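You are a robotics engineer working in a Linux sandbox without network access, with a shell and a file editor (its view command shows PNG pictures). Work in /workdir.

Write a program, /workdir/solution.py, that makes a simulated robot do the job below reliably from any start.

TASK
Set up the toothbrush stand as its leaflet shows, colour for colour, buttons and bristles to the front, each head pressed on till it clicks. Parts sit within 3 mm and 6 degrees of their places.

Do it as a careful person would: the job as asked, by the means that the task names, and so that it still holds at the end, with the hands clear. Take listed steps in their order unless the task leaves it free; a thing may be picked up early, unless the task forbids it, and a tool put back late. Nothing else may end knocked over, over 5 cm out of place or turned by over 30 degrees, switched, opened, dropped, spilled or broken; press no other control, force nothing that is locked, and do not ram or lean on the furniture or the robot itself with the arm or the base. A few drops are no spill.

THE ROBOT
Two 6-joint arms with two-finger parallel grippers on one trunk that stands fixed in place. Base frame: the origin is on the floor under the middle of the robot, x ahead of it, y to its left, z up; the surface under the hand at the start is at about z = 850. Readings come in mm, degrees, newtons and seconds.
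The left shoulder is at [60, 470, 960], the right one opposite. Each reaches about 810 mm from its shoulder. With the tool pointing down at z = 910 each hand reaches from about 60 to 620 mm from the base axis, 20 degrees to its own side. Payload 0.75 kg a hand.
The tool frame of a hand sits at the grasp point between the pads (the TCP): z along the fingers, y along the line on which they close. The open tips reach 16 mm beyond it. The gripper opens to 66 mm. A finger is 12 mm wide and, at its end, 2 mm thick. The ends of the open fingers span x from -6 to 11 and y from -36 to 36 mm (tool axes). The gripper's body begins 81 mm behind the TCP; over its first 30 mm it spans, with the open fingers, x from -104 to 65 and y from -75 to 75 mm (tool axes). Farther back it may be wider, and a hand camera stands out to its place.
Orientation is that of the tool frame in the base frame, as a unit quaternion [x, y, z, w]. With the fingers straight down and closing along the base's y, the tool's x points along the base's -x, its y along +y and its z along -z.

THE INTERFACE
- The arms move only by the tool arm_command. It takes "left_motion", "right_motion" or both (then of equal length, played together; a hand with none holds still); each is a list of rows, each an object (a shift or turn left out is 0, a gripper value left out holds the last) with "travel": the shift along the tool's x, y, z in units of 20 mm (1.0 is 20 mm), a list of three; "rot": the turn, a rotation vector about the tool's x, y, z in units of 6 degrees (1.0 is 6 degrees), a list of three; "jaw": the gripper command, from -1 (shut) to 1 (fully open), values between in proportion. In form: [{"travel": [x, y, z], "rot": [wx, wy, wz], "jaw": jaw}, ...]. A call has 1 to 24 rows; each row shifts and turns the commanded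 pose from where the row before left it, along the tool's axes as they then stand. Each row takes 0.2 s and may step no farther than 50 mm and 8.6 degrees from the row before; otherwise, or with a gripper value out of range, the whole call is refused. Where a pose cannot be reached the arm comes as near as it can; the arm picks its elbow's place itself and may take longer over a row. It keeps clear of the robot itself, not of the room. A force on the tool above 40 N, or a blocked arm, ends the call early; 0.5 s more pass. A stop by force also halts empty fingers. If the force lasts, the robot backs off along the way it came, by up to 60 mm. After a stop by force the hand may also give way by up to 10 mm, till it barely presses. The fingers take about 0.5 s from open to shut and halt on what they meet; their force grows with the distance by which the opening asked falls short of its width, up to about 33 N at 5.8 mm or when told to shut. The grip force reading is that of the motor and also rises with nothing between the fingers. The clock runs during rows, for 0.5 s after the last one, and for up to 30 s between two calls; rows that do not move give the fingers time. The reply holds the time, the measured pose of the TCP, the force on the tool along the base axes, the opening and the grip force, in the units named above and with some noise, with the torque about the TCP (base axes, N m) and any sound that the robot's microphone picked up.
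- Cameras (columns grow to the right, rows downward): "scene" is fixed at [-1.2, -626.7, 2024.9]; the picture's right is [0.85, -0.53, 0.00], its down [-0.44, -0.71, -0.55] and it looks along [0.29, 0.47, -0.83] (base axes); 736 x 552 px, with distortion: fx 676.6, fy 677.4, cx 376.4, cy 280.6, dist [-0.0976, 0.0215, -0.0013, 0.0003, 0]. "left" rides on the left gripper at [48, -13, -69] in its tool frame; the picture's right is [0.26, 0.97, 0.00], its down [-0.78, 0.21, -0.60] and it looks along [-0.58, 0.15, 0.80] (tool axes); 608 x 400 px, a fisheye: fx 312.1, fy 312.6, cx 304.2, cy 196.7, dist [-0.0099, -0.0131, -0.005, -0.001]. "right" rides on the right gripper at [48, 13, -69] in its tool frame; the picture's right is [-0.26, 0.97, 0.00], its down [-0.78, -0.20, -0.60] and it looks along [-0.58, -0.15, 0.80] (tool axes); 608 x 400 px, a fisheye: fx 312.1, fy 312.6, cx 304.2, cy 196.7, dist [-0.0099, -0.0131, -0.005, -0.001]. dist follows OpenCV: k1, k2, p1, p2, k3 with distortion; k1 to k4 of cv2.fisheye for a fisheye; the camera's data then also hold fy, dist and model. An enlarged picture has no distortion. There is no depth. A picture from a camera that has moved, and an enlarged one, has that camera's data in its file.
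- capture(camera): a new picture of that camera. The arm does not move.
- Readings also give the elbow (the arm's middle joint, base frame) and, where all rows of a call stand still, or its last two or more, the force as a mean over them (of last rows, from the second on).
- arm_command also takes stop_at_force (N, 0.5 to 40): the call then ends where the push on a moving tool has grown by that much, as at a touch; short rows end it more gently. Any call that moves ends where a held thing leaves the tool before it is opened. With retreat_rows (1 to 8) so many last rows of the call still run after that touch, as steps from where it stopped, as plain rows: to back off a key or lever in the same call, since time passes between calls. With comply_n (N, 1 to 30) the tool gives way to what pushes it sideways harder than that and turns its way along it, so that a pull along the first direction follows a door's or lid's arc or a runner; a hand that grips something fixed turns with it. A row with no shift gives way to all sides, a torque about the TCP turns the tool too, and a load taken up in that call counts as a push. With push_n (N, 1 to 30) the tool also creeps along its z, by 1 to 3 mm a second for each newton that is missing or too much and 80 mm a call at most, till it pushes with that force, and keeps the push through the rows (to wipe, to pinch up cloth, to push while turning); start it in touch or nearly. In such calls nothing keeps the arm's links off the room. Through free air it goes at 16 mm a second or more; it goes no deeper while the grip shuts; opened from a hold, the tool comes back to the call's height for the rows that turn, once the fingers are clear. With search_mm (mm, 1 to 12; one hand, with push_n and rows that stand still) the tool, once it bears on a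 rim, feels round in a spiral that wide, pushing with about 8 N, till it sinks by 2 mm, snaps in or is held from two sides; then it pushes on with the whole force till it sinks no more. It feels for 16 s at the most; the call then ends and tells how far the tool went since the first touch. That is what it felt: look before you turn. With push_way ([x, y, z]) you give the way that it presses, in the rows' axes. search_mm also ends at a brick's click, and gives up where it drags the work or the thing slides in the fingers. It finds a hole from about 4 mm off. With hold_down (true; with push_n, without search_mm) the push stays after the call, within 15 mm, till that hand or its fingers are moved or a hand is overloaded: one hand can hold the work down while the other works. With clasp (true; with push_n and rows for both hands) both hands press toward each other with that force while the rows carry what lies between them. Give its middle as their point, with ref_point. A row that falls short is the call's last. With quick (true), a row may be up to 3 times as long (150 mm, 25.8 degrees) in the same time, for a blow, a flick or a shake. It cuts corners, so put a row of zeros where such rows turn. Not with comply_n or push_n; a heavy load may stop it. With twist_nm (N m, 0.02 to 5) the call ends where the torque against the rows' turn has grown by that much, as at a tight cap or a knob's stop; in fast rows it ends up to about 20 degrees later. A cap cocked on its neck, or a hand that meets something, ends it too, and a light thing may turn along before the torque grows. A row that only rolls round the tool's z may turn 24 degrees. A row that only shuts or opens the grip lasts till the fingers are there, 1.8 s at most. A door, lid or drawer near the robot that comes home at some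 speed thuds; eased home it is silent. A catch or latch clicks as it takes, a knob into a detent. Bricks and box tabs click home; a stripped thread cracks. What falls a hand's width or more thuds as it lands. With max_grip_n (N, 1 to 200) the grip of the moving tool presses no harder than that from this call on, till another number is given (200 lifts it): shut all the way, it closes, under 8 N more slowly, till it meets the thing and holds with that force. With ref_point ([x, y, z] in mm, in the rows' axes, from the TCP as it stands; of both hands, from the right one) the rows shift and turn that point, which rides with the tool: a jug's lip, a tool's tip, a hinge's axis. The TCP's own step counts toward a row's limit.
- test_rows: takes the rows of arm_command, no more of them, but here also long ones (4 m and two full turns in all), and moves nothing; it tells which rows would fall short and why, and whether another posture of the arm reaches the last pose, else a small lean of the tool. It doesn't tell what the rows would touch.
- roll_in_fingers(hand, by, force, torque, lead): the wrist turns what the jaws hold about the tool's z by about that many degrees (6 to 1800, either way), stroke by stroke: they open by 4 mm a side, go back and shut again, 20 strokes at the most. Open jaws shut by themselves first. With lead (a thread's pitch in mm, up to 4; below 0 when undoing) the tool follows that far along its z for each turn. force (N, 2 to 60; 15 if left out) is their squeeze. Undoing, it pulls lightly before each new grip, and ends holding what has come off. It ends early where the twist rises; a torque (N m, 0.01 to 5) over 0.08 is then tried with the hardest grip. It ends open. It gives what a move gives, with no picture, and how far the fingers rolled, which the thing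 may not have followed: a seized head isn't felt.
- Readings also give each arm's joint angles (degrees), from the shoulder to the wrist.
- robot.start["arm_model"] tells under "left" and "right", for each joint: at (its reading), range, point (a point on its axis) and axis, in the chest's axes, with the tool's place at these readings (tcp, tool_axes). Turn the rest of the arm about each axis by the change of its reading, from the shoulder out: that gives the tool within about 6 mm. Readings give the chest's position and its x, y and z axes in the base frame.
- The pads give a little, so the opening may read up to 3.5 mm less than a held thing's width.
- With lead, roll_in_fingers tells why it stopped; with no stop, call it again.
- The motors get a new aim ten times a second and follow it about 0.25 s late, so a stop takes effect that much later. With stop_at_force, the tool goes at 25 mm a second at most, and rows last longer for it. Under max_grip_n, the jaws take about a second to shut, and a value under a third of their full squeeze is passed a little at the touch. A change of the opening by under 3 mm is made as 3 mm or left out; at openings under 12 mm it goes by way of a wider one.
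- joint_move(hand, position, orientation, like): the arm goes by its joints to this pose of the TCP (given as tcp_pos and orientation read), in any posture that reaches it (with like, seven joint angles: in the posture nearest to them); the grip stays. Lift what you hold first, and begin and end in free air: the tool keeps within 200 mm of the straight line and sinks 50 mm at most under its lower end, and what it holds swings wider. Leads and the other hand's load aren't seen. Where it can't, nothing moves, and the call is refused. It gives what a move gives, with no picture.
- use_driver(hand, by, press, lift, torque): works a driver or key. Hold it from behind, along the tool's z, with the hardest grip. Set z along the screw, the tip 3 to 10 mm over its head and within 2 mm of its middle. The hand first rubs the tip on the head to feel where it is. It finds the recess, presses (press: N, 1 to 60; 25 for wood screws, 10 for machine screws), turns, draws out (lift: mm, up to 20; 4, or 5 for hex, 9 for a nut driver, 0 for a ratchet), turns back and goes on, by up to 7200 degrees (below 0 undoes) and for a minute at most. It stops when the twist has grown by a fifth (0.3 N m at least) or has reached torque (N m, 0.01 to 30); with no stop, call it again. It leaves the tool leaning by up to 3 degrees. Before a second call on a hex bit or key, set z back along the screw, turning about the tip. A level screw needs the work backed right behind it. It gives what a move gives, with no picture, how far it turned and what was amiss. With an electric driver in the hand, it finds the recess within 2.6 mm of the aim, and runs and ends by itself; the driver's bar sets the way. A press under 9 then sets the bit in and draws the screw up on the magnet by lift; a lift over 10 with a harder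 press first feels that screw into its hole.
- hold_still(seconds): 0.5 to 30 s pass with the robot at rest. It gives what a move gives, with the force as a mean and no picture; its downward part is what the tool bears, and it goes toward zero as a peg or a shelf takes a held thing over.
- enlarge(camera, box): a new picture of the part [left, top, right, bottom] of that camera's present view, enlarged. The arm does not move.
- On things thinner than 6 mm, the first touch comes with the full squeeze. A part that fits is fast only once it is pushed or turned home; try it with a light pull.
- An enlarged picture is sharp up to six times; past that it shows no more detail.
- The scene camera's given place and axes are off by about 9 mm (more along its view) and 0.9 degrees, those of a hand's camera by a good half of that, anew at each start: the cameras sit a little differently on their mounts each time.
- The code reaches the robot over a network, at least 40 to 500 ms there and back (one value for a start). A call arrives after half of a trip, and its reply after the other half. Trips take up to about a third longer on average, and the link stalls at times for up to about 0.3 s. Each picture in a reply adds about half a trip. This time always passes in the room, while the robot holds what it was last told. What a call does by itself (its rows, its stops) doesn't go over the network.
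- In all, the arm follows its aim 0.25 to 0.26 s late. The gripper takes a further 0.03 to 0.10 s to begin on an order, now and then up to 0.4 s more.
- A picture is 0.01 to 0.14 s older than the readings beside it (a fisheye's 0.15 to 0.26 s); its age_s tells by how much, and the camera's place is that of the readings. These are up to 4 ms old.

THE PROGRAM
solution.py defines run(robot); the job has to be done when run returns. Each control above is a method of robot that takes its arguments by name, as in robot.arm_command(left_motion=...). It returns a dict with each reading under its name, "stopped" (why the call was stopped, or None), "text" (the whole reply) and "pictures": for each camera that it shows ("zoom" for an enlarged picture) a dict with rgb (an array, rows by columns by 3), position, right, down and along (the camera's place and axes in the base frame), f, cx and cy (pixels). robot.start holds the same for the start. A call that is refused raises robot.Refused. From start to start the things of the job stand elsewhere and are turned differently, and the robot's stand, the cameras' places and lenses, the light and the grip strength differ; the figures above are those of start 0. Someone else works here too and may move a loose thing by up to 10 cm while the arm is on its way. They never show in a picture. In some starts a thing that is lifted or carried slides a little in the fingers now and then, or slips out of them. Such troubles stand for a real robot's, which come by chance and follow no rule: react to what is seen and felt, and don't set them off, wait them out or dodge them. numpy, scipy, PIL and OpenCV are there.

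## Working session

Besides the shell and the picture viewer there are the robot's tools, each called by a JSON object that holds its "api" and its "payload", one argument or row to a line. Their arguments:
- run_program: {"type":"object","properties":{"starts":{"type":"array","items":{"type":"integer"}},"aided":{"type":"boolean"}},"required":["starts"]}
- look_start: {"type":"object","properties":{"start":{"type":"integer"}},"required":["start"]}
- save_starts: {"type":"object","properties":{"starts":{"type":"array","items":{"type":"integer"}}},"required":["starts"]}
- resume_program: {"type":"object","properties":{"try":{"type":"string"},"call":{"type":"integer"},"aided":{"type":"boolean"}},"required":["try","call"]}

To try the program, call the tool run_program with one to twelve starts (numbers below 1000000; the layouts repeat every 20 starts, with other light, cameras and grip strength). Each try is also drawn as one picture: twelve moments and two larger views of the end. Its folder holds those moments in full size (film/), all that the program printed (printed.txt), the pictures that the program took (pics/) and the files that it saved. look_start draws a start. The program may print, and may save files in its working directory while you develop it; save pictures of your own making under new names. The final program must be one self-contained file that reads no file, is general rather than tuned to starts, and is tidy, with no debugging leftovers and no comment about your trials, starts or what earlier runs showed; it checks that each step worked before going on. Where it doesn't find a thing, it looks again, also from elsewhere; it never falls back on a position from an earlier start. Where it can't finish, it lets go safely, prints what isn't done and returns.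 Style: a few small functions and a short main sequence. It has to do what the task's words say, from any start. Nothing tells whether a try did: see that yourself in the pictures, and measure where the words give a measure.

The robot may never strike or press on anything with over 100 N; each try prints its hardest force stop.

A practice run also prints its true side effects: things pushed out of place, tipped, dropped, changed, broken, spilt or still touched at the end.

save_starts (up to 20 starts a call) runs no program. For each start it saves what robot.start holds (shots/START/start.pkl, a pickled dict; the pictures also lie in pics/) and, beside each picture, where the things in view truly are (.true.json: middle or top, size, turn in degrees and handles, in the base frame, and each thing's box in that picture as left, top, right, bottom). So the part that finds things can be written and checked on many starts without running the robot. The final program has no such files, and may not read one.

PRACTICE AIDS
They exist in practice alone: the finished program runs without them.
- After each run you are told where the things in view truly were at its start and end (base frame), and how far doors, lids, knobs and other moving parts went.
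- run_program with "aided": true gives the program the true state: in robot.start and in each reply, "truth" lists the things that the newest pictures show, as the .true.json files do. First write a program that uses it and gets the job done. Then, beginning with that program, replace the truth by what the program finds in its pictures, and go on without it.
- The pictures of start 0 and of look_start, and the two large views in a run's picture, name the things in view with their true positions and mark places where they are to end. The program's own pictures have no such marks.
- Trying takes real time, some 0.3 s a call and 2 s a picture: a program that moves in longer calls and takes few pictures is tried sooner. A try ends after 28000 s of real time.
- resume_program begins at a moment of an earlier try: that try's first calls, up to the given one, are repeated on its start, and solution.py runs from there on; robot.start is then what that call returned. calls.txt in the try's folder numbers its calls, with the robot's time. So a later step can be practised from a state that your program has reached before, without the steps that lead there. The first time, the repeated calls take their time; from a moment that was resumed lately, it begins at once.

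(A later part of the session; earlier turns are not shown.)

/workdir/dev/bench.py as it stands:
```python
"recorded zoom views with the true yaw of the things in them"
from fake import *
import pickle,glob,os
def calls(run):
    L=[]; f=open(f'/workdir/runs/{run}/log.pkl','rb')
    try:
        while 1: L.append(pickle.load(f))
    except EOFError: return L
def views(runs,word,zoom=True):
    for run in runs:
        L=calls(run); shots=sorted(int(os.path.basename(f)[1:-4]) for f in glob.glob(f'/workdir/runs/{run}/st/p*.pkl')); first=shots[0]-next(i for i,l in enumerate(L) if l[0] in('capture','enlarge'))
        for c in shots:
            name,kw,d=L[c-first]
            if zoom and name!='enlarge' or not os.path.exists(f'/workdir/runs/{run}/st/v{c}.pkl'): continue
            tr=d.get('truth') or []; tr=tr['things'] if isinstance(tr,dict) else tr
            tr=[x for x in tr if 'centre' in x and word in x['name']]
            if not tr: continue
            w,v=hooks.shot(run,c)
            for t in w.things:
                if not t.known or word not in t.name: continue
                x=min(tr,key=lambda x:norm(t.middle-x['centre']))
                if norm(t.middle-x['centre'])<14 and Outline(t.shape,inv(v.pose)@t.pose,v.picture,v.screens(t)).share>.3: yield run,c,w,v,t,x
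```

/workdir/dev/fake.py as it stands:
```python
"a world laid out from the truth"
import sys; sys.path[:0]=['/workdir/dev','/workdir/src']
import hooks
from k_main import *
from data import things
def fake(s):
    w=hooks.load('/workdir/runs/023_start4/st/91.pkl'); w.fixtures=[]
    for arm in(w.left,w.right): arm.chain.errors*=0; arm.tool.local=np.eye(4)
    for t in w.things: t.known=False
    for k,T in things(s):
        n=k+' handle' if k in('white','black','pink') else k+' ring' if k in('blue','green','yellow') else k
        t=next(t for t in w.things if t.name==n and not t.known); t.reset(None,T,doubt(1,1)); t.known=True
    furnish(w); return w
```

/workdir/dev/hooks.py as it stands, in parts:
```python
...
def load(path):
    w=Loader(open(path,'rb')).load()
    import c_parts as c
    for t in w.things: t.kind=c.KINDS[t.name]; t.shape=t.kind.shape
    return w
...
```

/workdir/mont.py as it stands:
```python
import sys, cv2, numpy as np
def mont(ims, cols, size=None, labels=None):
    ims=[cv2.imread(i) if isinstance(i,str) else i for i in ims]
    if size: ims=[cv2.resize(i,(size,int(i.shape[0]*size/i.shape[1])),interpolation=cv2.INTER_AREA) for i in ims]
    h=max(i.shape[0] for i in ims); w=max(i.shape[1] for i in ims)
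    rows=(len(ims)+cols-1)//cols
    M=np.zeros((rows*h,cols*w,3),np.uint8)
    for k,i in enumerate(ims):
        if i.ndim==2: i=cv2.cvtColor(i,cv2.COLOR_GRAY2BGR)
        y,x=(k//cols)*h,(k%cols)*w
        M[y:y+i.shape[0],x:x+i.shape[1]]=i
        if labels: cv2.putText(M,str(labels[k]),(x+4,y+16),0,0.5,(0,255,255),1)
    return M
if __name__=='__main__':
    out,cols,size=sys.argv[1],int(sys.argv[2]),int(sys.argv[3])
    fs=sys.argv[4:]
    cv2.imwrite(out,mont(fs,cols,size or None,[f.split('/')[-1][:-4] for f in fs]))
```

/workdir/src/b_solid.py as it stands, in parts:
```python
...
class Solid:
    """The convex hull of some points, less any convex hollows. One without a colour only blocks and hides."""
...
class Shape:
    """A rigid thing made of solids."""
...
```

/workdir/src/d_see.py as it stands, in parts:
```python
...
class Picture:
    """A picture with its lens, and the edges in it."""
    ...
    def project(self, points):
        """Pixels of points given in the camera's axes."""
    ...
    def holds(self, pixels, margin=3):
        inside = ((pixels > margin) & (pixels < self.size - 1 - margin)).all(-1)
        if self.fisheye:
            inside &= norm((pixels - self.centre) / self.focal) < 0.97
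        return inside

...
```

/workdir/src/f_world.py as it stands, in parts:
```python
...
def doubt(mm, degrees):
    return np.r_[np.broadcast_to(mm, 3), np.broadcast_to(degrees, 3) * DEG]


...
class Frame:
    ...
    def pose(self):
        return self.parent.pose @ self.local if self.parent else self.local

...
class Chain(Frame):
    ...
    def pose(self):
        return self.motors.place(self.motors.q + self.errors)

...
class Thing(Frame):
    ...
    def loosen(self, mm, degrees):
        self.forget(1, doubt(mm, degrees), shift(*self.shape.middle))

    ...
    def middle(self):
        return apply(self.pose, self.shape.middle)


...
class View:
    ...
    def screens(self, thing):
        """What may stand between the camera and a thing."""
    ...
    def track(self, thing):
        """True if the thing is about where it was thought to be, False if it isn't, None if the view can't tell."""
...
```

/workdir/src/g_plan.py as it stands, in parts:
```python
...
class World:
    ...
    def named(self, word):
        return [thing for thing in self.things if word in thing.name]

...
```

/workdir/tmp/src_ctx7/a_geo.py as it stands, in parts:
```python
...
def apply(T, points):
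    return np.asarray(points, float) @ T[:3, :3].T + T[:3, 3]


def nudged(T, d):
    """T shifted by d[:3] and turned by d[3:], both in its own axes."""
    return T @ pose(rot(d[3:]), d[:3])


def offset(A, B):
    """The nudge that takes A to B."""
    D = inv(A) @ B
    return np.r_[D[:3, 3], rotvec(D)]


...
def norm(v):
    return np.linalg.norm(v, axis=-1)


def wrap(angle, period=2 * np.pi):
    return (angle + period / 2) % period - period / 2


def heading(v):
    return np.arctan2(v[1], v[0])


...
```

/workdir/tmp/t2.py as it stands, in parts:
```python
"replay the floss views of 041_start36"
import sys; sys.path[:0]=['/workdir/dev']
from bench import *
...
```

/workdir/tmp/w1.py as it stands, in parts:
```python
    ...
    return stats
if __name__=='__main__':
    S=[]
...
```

```bash
cd /workdir; f(){ awk -F'[][]' -v a=$2 -v b=$3 '$2>=a && $2<=b' runs/042_start$1/log.txt | grep -E "plan|down|END|TRUE|LOST|MOVED|slid|!!|turn |rel |spy|grip|press|AGAIN" | cut -c1-150; }; echo 38; f 38 505 540; echo 25;  f 25 645 695; echo 33; f 33 590 652
```

```text
38
[505] rel [ 3.3  0.8 23.6 -1.  -0.  -0.5]
[513] down [-1.9  2.4  5.9  0.3  0.4 -0.6] [ 1.   4.8 10.2]
[514]   spy head [350, 52, 1062] y-110 t0 d18
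[515] rel [ 0.2  0.6  5.8  0.6  1.  -0.7]
[517] slid head 0.55 0.51 1.01 [ 3.  -0.  -2.  -1.5  0.1 -3.1]
[517] rel [-0.4  0.3  6.3  0.7  1.  -2.4]
[517] turn head -16.0 46.0 43.0
[517] turn head -28.0 54.0 11.0
[517] slid head 0.74 0.78 1.02 [ 0.4  0.4 -1.1 -1.3  1.7  2.4]
[521]   spy white [350, 51, 955] y-65 t1 d0; blue [350, 52, 1012] y-145 t1 d1; head [348, 52, 1062] y-81 t1 d2
[522] rel [ 0.7 -1.1  5.5 -0.2 -0.4  5.4]
[522] turn head -168.0 32.0 30.0
[522] turn head 0.0 51.0 11.0
[524]   spy white [348, 51, 955] y-69 t1 d2; blue [348, 52, 1012] y-150 t1 d2; head [346, 52, 1062] y-87 t1 d2
[525] rel [ 0.3 -3.   5.8  0.1 -0.   1.8]
[525] turn head 0.0 32.0 23.0
[525] turn head 0.0 36.0 11.0
[527] press 5 [-0.2 -1.7  5.8 -0.1  0.4 -0.2] [ 0.5 -1.4  5.9] 13.6
[528] press 10 [ 0.1 -1.8  5.2 -0.2  0.2 -0.1] [ 0.6  1.2 11.1] 13.6
[529] press 14 [ 0.7 -2.6  4.4 -0.6  0.2 -0.3] [ 0.5  0.4 14.1] 13.6
[530] press 18 [ 0.7 -2.4  3.9 -0.4 -0.  -0.1] [ 1.1  1.  18.6] 13.6
[531] !! arm_command None heard: snap
[531] press 22 [ 2.1 -2.3 -0.8 -0.6 -0.5 -0.3] [ 0.5 -0.7 20. ] 13.6
[536]   spy head [347, 50, 1055] y-88 t1 d7
[538] rel [ 0.5 -0.4  0.3 -1.  -0.2  2.2]
[538] turn head -4.0 61.0 44.0
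[538] turn head 0.0 35.0 9.0
[538] END head True True [ 0.5 -0.4  0.3 -1.  -0.2  2.2]
[538] TRUE head at [-66.2  25.3 205. ] yaw 0 tilt 1 | est [-66.2  26.  205.2] yaw 2.5 age 0
25
[647] down [-1.9  2.9  6.3  1.8  0.4  0.6] [1.2 3.9 9.9]
[648]   spy green [341, -31, 1012] y-75 t1 d4; head [338, -31, 1061] y-84 t2 d19
[649] rel [-0.   0.1  6.2  2.6  1.4  0.7]
[650] slid head 0.74 0.73 0.98 [ 1.5  2.4  0.   2.2 -1.5  0.9]
[651] rel [-0.2  0.1  6.3  2.7  1.7  3.5]
[651] turn head -4.0 34.0 27.0
[651] turn head 0.0 20.0 13.0
[654] rel [-0.1 -0.3  6.2  0.  -0.1  0.6]
[654] turn head 0.0 41.0 21.0
[654] turn head 0.0 21.0 8.0
[655] press 5 [-1.4  0.3  6.   0.   0.1  0.8] [0.2 3.1 8.4] 13.8
[656] press 10 [ 0.3 -1.   5.7 -0.4 -0.1  0.4] [-0.7 -1.6  9.8] 13.8
[657] press 14 [ 0.6 -1.6  5.  -0.4  0.   0.5] [-1.   1.  14.9] 13.8
[658] press 18 [-0.1 -1.1  4.3 -0.3  0.1  0.6] [-0.6 -0.6 17.8] 13.8
[659] !! arm_command None heard: snap
[659] press 22 [-0.2 -1.7 -0.4 -0.8 -0.3  0.6] [ 0.9  1.2 19.1] 13.4
[664]   spy head [337, -33, 1055] y-81 t1 d8
[666] rel [-0.  -0.3  0.2 -1.6  0.1  3.6]
[666] turn head 4.0 60.0 43.0
[666] turn head 4.0 21.0 -1.0
[666] END head True True [-0.  -0.3  0.2 -1.6  0.1  3.6]
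[666] TRUE head at [ 64.5  26.7 205. ] yaw 6 tilt 1 | est [ 63.7  27.1 205.9] yaw 3.8 age 0
[675] grip 13.8 15.3
[677] rel [ 0.2 -0.3  0.  -1.4 -0.4  5.3]
[679]   spy pink [338, -34, 955] y-93 t0 d0; green [338, -34, 1012] y-81 t0 d0; head [336, -34, 1055] y-86 t0 d1
[680] rel [ 0.1 -0.4  0.3 -0.   0.6  4.7]
[680] turn head 0.0 35.0 23.0
[680] turn head -4.0 15.0 1.0
[682]   spy pink [339, -34, 955] y-98 t0 d1; green [339, -35, 1012] y-86 t0 d1; head [336, -34, 1055] y-91 t0 d0
[682] slid head 0.73 0.72 0.97 [ 1.   2.  -0.1  2.2 -1.1 -0.2]
[683] rel [ 1.2  0.3 -0.1 -0.   0.  -2.9]
[683] turn head -4.0 32.0 20.0
[683] turn head 0.0 20.0 -2.0
[685]   spy head [336, -33, 1055] y-87 t1 d1
[686] rel [-0.6 -0.1  0.4 -0.1  0.1  0.3]
[686] turn head 0.0 37.0 20.0
[686] turn head 0.0 18.0 2.0
[692] rel [ 0.1  0.4 -0.2 -0.6 -0.1 -2.3]
[692] turn head 4.0 63.0 44.0
[692] turn head 0.0 20.0 1.0
[692] END head True True [ 0.1  0.4 -0.2 -0.6 -0.1 -2.3]
[692] TRUE head at [ 64.5  26.7 205. ] yaw 0 tilt 0 | est [ 63.9  26.7 205.7] yaw -2.4 age 0
33
[590] down [-0.8  2.2  5.9  1.  -0.2  0.1] [ 1.5  2.4 10.9]
[591]   spy head [398, -75, 1061] y-81 t1 d20
[592] rel [-0.3  0.4  5.7  1.9  0.2  0.3]
[594] slid head 0.75 0.76 1.01 [-0.1  0.1 -0.2  0.4  1.   2.2]
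[594] rel [-0.3  0.3  5.7  1.8  0.   3.6]
[594] turn head 4.0 59.0 40.0
[594] turn head 0.0 56.0 8.0
[597] rel [-0.  -1.1  5.6 -0.1 -0.2  0.5]
[597] turn head 0.0 63.0 39.0
[597] turn head 4.0 53.0 3.0
[598] press 5 [-1.2 -0.4  5.5 -0.3 -0.   0.3] [-1.8 -2.9  3.8] 13.5
[599] press 10 [-1.5 -0.2  5.1 -0.2  0.4  0. ] [ 0.3  1.7 12.5] 13.5
[600] press 14 [-1.1 -1.3  3.9 -0.4  0.3  0.3] [ 0.9  2.8 16.4] 13.5
[601] !! arm_command None heard: snap
[601] press 18 [-0.2 -2.2 -0.3 -0.7 -0.2  0.3] [ 0.6  1.7 16.7] 13.5
[606]   spy head [397, -76, 1055] y-85 t1 d6
[608] rel [-0.3 -0.7  0.5 -2.1 -0.5 -2. ]
[608] turn head 8.0 59.0 43.0
[608] turn head 0.0 42.0 2.0
[608] END head True True [-0.3 -0.7  0.5 -2.1 -0.4  4.7]
[608] TRUE head at [ 65.5  26.6 205. ] yaw 2 tilt 1 | est [ 65.   27.1 205.4] yaw 4.4 age 0
[617] grip 13.9 15.3
[619] rel [ 0.1  0.2 -0.1 -1.9 -0.7  4.7]
[621]   spy pink [397, -76, 955] y-92 t1 d1; green [397, -77, 1012] y-94 t1 d0; head [395, -76, 1055] y-89 t1 d1
[622] slid head 0.74 0.75 1.01 [-0.4  0.1 -0.2  0.2  1.   1.1]
[622] rel [-0.9 -0.2  0.3 -0.1 -0.1 -3.3]
[622] turn head 0.0 61.0 41.0
[622] turn head 0.0 30.0 8.0
[624]   spy pink [397, -76, 955] y-88 t1 d0; head [394, -76, 1055] y-85 t1 d1
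[625] rel [-1.9 -0.4  0.2  0.2 -0.3  0. ]
[625] turn head 0.0 60.0 40.0
[625] turn head 4.0 40.0 12.0
[631] rel [ 0.1  0.8 -0.2 -0.1  0.2  5.8]
[631] turn head 0.0 53.0 33.0
[631] turn head -4.0 42.0 -1.0
[631] END head True True [ 0.1  0.8 -0.2 -0.1  0.2  5.8]
[631] TRUE head at [ 65.5  26.6 205. ] yaw 2 tilt 0 | est [ 64.8  26.9 205.5] yaw 5.9 age 0
[638] grip 14.0 15.3
[640] rel [ 0.3  0.5 -0.2  0.4  0.2  4.7]
[642]   spy pink [399, -77, 955] y-93 t0 d1; green [399, -77, 1012] y-96 t0 d1; head [397, -77, 1055] y-90 t0 d0
[643] rel [ 1.   0.2 -0.3  0.1 -0.2 -1.4]
[643] turn head 0.0 57.0 41.0
[643] turn head -4.0 49.0 16.0
[649] rel [ 0.4  0.5 -0.1 -0.6 -0.6 -5.7]
[649] turn head 4.0 60.0 28.0
[649] turn head 0.0 42.0 -1.0
[649] END head True True [ 0.4  0.5 -0.1 -0.6 -0.6 -5.7]
[649] TRUE head at [ 65.5  26.6 205. ] yaw -3 tilt 1 | est [ 64.9  27.  205.4] yaw -6.2 age 0
```

```bash
cd /workdir; export OMP_NUM_THREADS=1 OPENBLAS_NUM_THREADS=1
cat > tmp/y1.py <<'E'
import sys; sys.path[:0]=['/workdir/dev']
from bench import *
out=[]
for run in sys.argv[2:]:
  L=calls(run); by=[x['yaw'] for l in L for x in ((l[2].get('truth') or {}).get('things',[]) if isinstance(l[2].get('truth'),dict) else l[2].get('truth') or []) if 'base' in x['name'] and 'yaw' in x][-1]
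  for run,c,w,v,t,x in views([run],'head'):
    if any(k.name=='cover' and norm(k.middle-t.middle)<70 and k.middle[2]>900 for k in w.things) or not w.named('blue ring')[0].placed: continue
    top=apply(inv(v.pose)@t.pose,(0,-5,66))
    if v.picture.focal[0]/norm(top)<5 or not v.picture.holds(v.picture.project(top),20): continue
    for u in sorted(w.things,key=lambda u:-u.shape.radius):
        if u.known and u is not t: v.track(u)
    yaw=(x['yaw']-by)*DEG+heading(w.base.pose[:,0])
    t.local=t.local@pose(rz(wrap(yaw-heading(t.pose[:,0])))); t.loosen(.3,(.3,.3,1))
    f,J=v.fit(t)
    if f.edges<.55: continue
    T=f.T@pose(rz(wrap(yaw-heading((v.pose@f.T)[:,0])))); eye=inv(T)[:3,3]-(0,0,66)
    out.append(dict(run=run,c=c,T=T,screens=v.screens(t),pic=pickle.load(open(f'runs/{run}/st/p{c}.pkl','rb')),az=wrap(heading(eye)+np.pi/2)/DEG,el=np.arcsin(eye[2]/norm(eye))/DEG,scale=v.picture.focal[0]/norm(eye),held=t is v.arm.held))
pickle.dump(out,open(sys.argv[1],'wb')); print(len(out))
E
(python tmp/y1.py tmp/h1.pkl 042_start21 042_start23 042_start25 & python tmp/y1.py tmp/h2.pkl 042_start28 042_start33 042_start38; wait)
cat > tmp/y2.py <<'E'
import sys; sys.path[:0]=['/workdir/dev']
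from bench import *
import time
H=[dict(o,i=i) for i,o in enumerate(pickle.load(open('tmp/h1.pkl','rb'))+pickle.load(open('tmp/h2.pkl','rb')))]
def pic(o): return Picture(dict(o['pic'],rgb=cv2.imdecode(o['pic']['rgb'],1)))
def tuft(x,z,ph=0,r=1.74): 
    a=np.arange(6)*np.pi/3+ph; return [(x+r*np.cos(b),y,z+r*np.sin(b)) for b in a for y in(-2.4,-10.9)]
def fine(ph,cre): return Shape(*HEAD.solids[:3],*[Solid(tuft(3.43*i,66.07+3.63*k,ph),'white' if i else 'bristle',creases=cre) for i in(-1,0,1) for k in range(-2,3)])
def cat(o): return ('own' if o['held'] else 'high' if o['el']>28 else 'low')+('F' if abs(o['az'])<45 else 'S' if abs(o['az'])<100 else 'B')
def report(n,E):
    C=np.array([cat(o) for o in H]); print(n,*['%s(%d) %.1f/%.1f b%.1f |'%(c,(C==c).sum(),np.sqrt((E[C==c]**2).mean()),np.median(abs(E[C==c])),np.median(E[C==c])) for c in sorted(set(C))])
if __name__=='__main__':
  M=dict(coarse=HEAD,f0=fine(0,False),f30=fine(np.pi/6,False),f30c=fine(np.pi/6,True)); R={n:[] for n in M}; rng=np.random.default_rng(0)
  for o in H:
    p=pic(o)
    for n,sh in M.items():
        R[n].append([offset(o['T'],Fit(sh,nudged(o['T'],doubt(.3,.4)*rng.standard_normal(6)*(1,1,1,1,1,0))@pose(rz(d*DEG)),np.diag(doubt(.6,(.8,.8,5))**2),p,o['screens']).T)[5]/DEG for d in(-4,4)])
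  for n in M: report(n,np.array(R[n]))
E
python tmp/y2.py
```

```text
Still running in the background as job /tmp/bash_jobs.1000/6fdc0dac2f38 (pid 9556).
```

```bash
cd /workdir; cat /tmp/bash_jobs.1000/6fdc0dac2f38/std*; ps aux --sort=-rss | head -5 | cut -c1-150; free -m
```

```text
Traceback (most recent call last):
  File "/workdir/tmp/y2.py", line 4, in <module>
    H=[dict(o,i=i) for i,o in enumerate(pickle.load(open('tmp/h1.pkl','rb'))+pickle.load(open('tmp/h2.pkl','rb')))]
                                                    ~~~~^^^^^^^^^^^^^^^^^^^
FileNotFoundError: [Errno 2] No such file or directory: 'tmp/h1.pkl'
63
USER       PID %CPU %MEM    VSZ   RSS TTY      STAT START   TIME COMMAND
root         1  0.3  0.3  66556 14132 ?        S<Ll Dec30   2:05 /process_api --firecracker-init --addr 0.0.0.0:2024 --max-ws-buffer-size 32768 --bloc
agent     9587  0.0  0.1   7112  4236 ?        R    03:58   0:00 ps aux --sort=-rss
agent      450  0.0  0.0   6036  3496 ?        Ss   Dec30   0:03 bash /dev/fd/3
               total        used        free      shared  buff/cache   available
Mem:            3984         490        3303          13         416        3494
Swap:              0           0           0
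```

```bash
cd /workdir; export OMP_NUM_THREADS=1 OPENBLAS_NUM_THREADS=1; sed -i 's/            w,v=hooks.shot(run,c)/            hooks.LOG.clear(); w,v=hooks.shot(run,c)/' dev/bench.py
time python tmp/y1.py tmp/h1.pkl 042_start21 042_start23 042_start25; time python tmp/y2.py
```

```text
75
coarse highF(12) 1.8/1.6 b-1.6 | highS(5) 1.5/1.0 b-0.2 | lowB(23) 1.1/0.8 b-0.3 | lowF(16) 2.3/2.0 b-0.7 | lowS(51) 1.2/0.6 b-0.1 | ownF(31) 2.5/2.0 b0.8 |
f0 highF(12) 1.1/0.6 b0.5 | highS(5) 1.0/0.9 b-0.9 | lowB(23) 1.4/0.8 b-0.7 | lowF(16) 1.9/1.3 b-0.8 | lowS(51) 1.6/0.7 b-0.6 | ownF(31) 2.2/1.5 b-0.8 |
f30 highF(12) 1.5/1.2 b0.5 | highS(5) 1.4/1.4 b-1.4 | lowB(23) 1.0/0.6 b-0.3 | lowF(16) 2.0/1.7 b-1.4 | lowS(51) 1.5/0.8 b-0.7 | ownF(31) 2.0/1.5 b-1.2 |
f30c highF(12) 1.5/1.0 b-0.1 | highS(5) 1.4/1.1 b-1.1 | lowB(23) 0.8/0.7 b-0.7 | lowF(16) 2.1/1.3 b-0.6 | lowS(51) 1.4/0.6 b-0.3 | ownF(31) 2.2/1.4 b0.2 |
real	0m17.172s
user	0m16.399s
sys	0m0.555s

real	0m50.738s
user	0m49.793s
sys	0m0.936s
```

```bash
cd /workdir; f(){ awk -F'[][]' -v a=$2 -v b=$3 '$2>=a && $2<=b' runs/042_start$1/log.txt | grep -E "plan|down|END|TRUE|LOST|MOVED|slid|!!|turn |rel |spy|grip|held|AGAIN" | cut -c1-150; }; f 38 474 506; echo; f 23 560 700 | grep -vE "rel|press|slid" | head -60; export OMP_NUM_THREADS=1; cat > tmp/t3.py <<'E'
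import sys; sys.path[:0]=['/workdir/dev']
from bench import *
for c in range(470,506):
    if os.path.exists(f'runs/042_start38/st/v{c}.pkl'):
        w=hooks.load(f'runs/042_start38/st/v{c}.pkl'); print(c,['%.0f'%(heading(t.pose[:,0])/DEG) for t in w.named('head')],end='; ')
E
python tmp/t3.py
```

```text
[477] turn head 0.0 65.0 32.0
[480] turn head -4.0 61.0 24.0
[483] turn head -4.0 64.0 14.0
[483] plan head right 1.8 (((0, 16, 45, 100), (1, 16, 45, 100)), 0)
[492] grip 13.8 15.3
[494]   spy head [289, -246, 930] y-102 t0 d37
[494] held [ 0.8  0.1  1.  -0.3 -0.2  0.2]
[498]   spy head [348, 45, 1102] y-110 t1 d343
[499] slid head 0.66 0.71 1.0 [ 0.4 -1.3 -0.1 -1.7 -0.1 -1. ]
[504]   spy head [349, 47, 1079] y-110 t1 d23
[505] rel [ 3.3  0.8 23.6 -1.  -0.  -0.5]

[560] down [-1.1  0.4  4.3 -0.4  0.1 -1.1] [ 1.4 -3.4  1.5]
[561]   spy blue [391, 28, 1017] y-170 t1 d11
[566]   spy blue [389, 28, 1012] y-171 t0 d5
[568] END blue ring True True [ 0.3  0.  -0.6 -0.5 -0.4  0.2]
[568] TRUE blue ring at [-65.5  27.9 162. ] yaw -0 tilt 0 | est [-65.7  28.  162.5] yaw 0.0 age 0
[573] turn head -4.0 57.0 8.0
[576] turn head -4.0 62.0 17.0
[579] turn head -4.0 52.0 28.0
[579] plan head right 1.7 (((0, 16, 45, 100), (1, 16, 45, 100)), 0)
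[587] grip 13.9 15.3
[589]   spy head [366, -271, 929] y-110 t0 d36
[589] held [ 0.2 -0.4 -0.8 -0.6 -0.2  1.3]
[593]   spy head [389, 21, 1102] y-90 t1 d340
[598]   spy head [389, 24, 1084] y-90 t0 d18
[608] down [-1.7  2.1  6.   1.   0.4 -0.1] [2.7 5.9 9.2]
[609]   spy head [389, 29, 1062] y-90 t1 d22
[612] turn head 0.0 41.0 17.0
[612] turn head 0.0 34.0 13.0
[615] turn head 0.0 37.0 20.0
[615] turn head 0.0 51.0 14.0
[619] !! arm_command None heard: snap
[624]   spy head [388, 29, 1055] y-93 t0 d7
[626] turn head 0.0 51.0 40.0
[626] turn head 0.0 38.0 0.0
[626] END head True True [ 0.3  0.1  0.  -0.8 -0.  -4. ]
[626] TRUE head at [-66.5  26.8 205. ] yaw -2 tilt 0 | est [-66.7  27.1 205.4] yaw -3.6 age 0
[629] LOST the head has moved
[640] plan head left 2.0 (((0, 16, 70, 70), (1, 16, 70, 70)), 0)
[651] grip 13.7 15.3
[653]   spy white [389, 28, 986] y-91 t0 d32; blue [389, 29, 1044] y-171 t0 d32; head [388, 29, 1086] y-92 t1 d6
[653] held [-0.3  0.2 -0.7 -0.   0.3 -0.2]
[656]   spy white [386, 24, 998] y-89 t1 d13; blue [385, 25, 1055] y-169 t1 d12; head [384, 26, 1098] y-90 t1 d8
[661]   spy white [389, 27, 982] y-88 t1 d17; blue [388, 28, 1040] y-168 t1 d16; head [387, 29, 1083] y-89 t1 d3
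[670] AGAIN
[672]   spy white [386, 25, 997] y-88 t1 d15; blue [385, 25, 1055] y-168 t1 d16
[678]   spy white [389, 27, 981] y-88 t1 d17; blue [388, 28, 1039] y-168 t1 d17
[686] AGAIN
[688]   spy white [386, 25, 996] y-88 t0 d15; blue [385, 25, 1054] y-168 t0 d16
[694]   spy white [389, 27, 983] y-88 t1 d13; blue [388, 28, 1041] y-168 t1 d14
470 ['-100', '-39', '-67']; 471 ['-100', '-39', '-67']; 472 ['-100', '-39', '-67']; 476 ['-100', '-39', '-67']; 477 ['-103', '-39', '-66']; 479 ['-101', '-39', '-66']; 480 ['-101', '-39', '-66']; 482 ['-101', '-41', '-66']; 483 ['-101', '-41', '-64']; 486 ['-101', '-41', '-65']; 488 ['-101', '-40', '-65']; 494 ['-101', '-40', '-65']; 498 ['-87', '-40', '-65']; 499 ['-88', '-40', '-65']; 504 ['-88', '-40', '-65']; 505 ['-88', '-40', '-65']; 
```

```bash
cd /workdir; grep -E "^\[629\]" runs/042_start23/log.txt | grep view | cut -c1-300; for s in 25 30 38 23; do echo == $s;  grep -E "stroke|\] base|!!|grip|contact" runs/042_start$s/log.txt | awk -F'[][]' -v e=$(grep -E "MARK faced|FAIL" runs/042_start$s/log.txt | head -1 | tr -d '[' | cut -d']' -f1) '$2<=e' | sed -E 's/dq \[[^]]*\]//; s/arm_command stopped in//; s/; the comm.*//; s/\(the read.*//' | cut -c1-110 | tail -28 | grep -vE "contact" | tr '\n' ' '; echo; done; grep -E "^\[(7[5-9]|80)\]" runs/042_start25/log.txt | cut -c1-170 | grep -v view
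```

```text
[629] view 203 r bar .97/.33/s.0/z1 whitH .92/.78/s.3/z1 blacH .93/.83/s.6/z1 pinkH .83/.80/s.7/z1 tube .97/.55/s.8/z1 cup .88/.72/s.7/z0 head .51/.82/s1.0/z1 cove 1.00/.74/s.5/z0 blueR .94/.39/s.6/z0 yellR .97/.46/s1.0/z1 greeR .97/.54/s.9/z0
== 25
[101] stroke left 0 25 21 21 [113] grip 25.9 [114] !!  row 20 (left hand): the held thing left the tool [120] base [360.2  40.6 849.9] -27.745769649961154 [120] stroke left 0 25 21 21 [130] grip 25.9 [131] !!  row 17 (left hand): the held thing left the tool [137] base [358.7  41.2 850. ] -48.8010586636572 [137] stroke left 0 25 16 16 [146] grip 25.9 [147] !!  row 17 (left hand): the held thing left the tool [154] base [356.9  42.5 850. ] -73.9376204687246 [154] stroke left 0 25 10 10 [165] grip 25.9 [171] base [357.1  46.4 850.1] -86.26165001181553 [171] stroke left 0 25 13 13 [178] grip 39.4 [184] base [301.1  30.9 850.1] -85.70750625425997 
== 30
[141] base [427.    0.1 850.1] 73.76874818377442 [141] stroke left 180 18 5 21 [152] grip 25.8 [159] base [426.2   2.5 850.1] 71.4933939796158 [159] stroke left 180 18 5 21 [172] grip 25.8 [179] base [425.7   4.2 850.1] 68.87146123422761 [179] stroke left 180 18 4 21 [191] grip 25.8 [198] base [425.3   5.6 850.1] 67.21494855602795 [198] stroke left 180 18 3 21 [209] grip 25.8 [216] base [425.5   5.8 850.1] 67.03076976195197 [216] stroke left -120 25 5 5 [227] grip 39.3 [233] base [424.9  -6.2 850. ] 66.77969604442752     stroke(world, holds, 40, poses, np.sign(turn) * leads, 0 * UP)   File "/workdir/src/i_base.py", line 33, in stroke 
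== 38
[70] base [365.3 -29.9 850. ] -140.86181246112818 [70] stroke left 0 25 18 18 [81] grip 25.8 [82] !!  row 19 (left hand): the held thing left the tool [89] base [364.2 -22.5 849.9] -110.08602243794846 [89] stroke left 0 25 11 11 [100] grip 0.0 [107] base [450.  -32.6 849.9] -112.29239701550563 [107] stroke left 20 25 15 15 [118] grip 38.7 [124] base [383.  -11.6 850. ] -105.95380245612367 [124] stroke left 0 25 9 9 [134] grip 25.8 [140] base [377.   -8.6 849.9] -88.2744275317839 [140] stroke left 0 25 13 13 [150] grip 39.4 [156] base [324.6 -16.7 850.1] -87.70695663248904 
== 23
[31] stroke left 120 25 8 8 [42] grip 39.4 [48] base [408.  -57.6 850. ] 166.4572790407789 [48] stroke right 180 25 21 21 [59] grip 25.7 [61] !!  row 1 (right hand): the held thing left the tool [66] base [407.6 -52.  849.9] -137.96150091208585 [66] stroke right 180 25 17 17 [74] grip 25.7 [81] base [408.1 -51.6 850.1] -89.8238687742953 [81] stroke left 0 25 12 12 [91] grip 39.4 [97] base [356.4 -36.2 850.1] -91.08538104579387 
[75]   go [433.  79. 893.] miss [0.8 0.2 0.7] dq [ 0.11 -0.21  0.22 -0.08 -0.32 -0.06] F [ 1. -1.  1.] w 40.3 
[76] grip 25.9
[77] !! arm_command stopped in row 22 (left hand): the force on the tool passed its limit at 40 N (the readings are from after the stop); the commanded pose is now the me
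[78] rest [ 0.4 -3.   0.7]
[78]   go [433.  -3. 896.] miss [-5.3 10.  -1.7] dq [ 0.18 -0.59  0.48 -0.65  3.    0.46] F [ 1. -2.  1.] w 0.0 contact
[80]   go [433.  -4. 896.] miss [-6.4 -5.5 -0.4] dq [-0.72 -0.05  0.18 -0.17 -0.37 -0.16] F [-6.  7. -0.] w 0.0 contact
```

```bash
cd /workdir; awk -F'[][]' '$2>=89 && $2<=107' runs/042_start38/log.txt | grep -E "view|spy|grip" | cut -c1-130;  python mont.py tmp/m.png 2 600 runs/042_start30/ov/0{20,21}.jpg >/dev/null; grep -E "view 2[01] " runs/042_start30/log.txt | cut -c1-40; cat tmp/u4.py
```

```text
[89]   spy base [364, -23, 869] y-110 t0 d9
[89] view 31 l base .88/.90/s.9/z3 blacH .92/.75/s.5/z1 head .95/.88/s.3/z1 blueR .89/.32/s1.0/z0
[93]   spy base [450, -33, 869] y-112 t0 d87
[93] view 32 l base .09/.49/s.3/z3 cup .92/.62/s.1/z1 head .91/.92/s1.0/z1 head .73/.95/s.9/z1 head .83/.92/s1.0/z1 cove .89/.42/s
[97] view 33 l base .18/.47/s.3/z2 head .87/.95/s1.0/z1 head .64/.97/s.8/z0 head .75/.96/s.9/z0 cove .97/.55/s.3/z0
[100] grip 0.0
[107] view 34 l base .21/.50/s.9/z4 blacH .88/.72/s.6/z1 head 1.00/.88/s.3/z0 blueR .90/.36/s1.0/z0
[28] view 20 l 
[30] view 21 l base .86/.92/s.2/z0 bar .
import sys; sys.path[:0]=['/workdir/dev']
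from fake import *
import i_base, time
class Done(Exception): pass
def trial(s):
    w=fake(s); out=[]
    def park(arm): raise Done
    w.park=park
    real=i_base.stroke
    def stroke(world,holds,width,poses,leads,push):
        try: real(world,holds,width,poses,leads,push)
        except Done: pass
        _,hand,az,tilt,n,N=[l for l in hooks.LOG if l[0]=='stroke'][-1]
        out.append(f"{'T' if width==40 else 'S'}{hand[0]}{az},{tilt}:{n}/{N}"); w.base.reset(None,poses[n-1],doubt(1,1))
    i_base.stroke=stroke; t=time.time()
    try:
        bar,=w.named('bar')
        if norm(bar.pose[:2,3]-w.pivot[:2])<170:
            j=Job(w,w.left,bar,w.base,shift(*ROW,DECK)); out.append('bar %.1f'%j.plan()); bar.reset(w.base,j.seat,doubt(1,1))
        turn_base(w); slide_base(w,w.site)
    except Stuck as e: out.append(str(e))
    i_base.stroke=real
    print(s,*out,'%.0fs'%(time.time()-t),round(heading(w.base.pose[:,0])/DEG),flush=True)
for s in range(20): trial(s)
```

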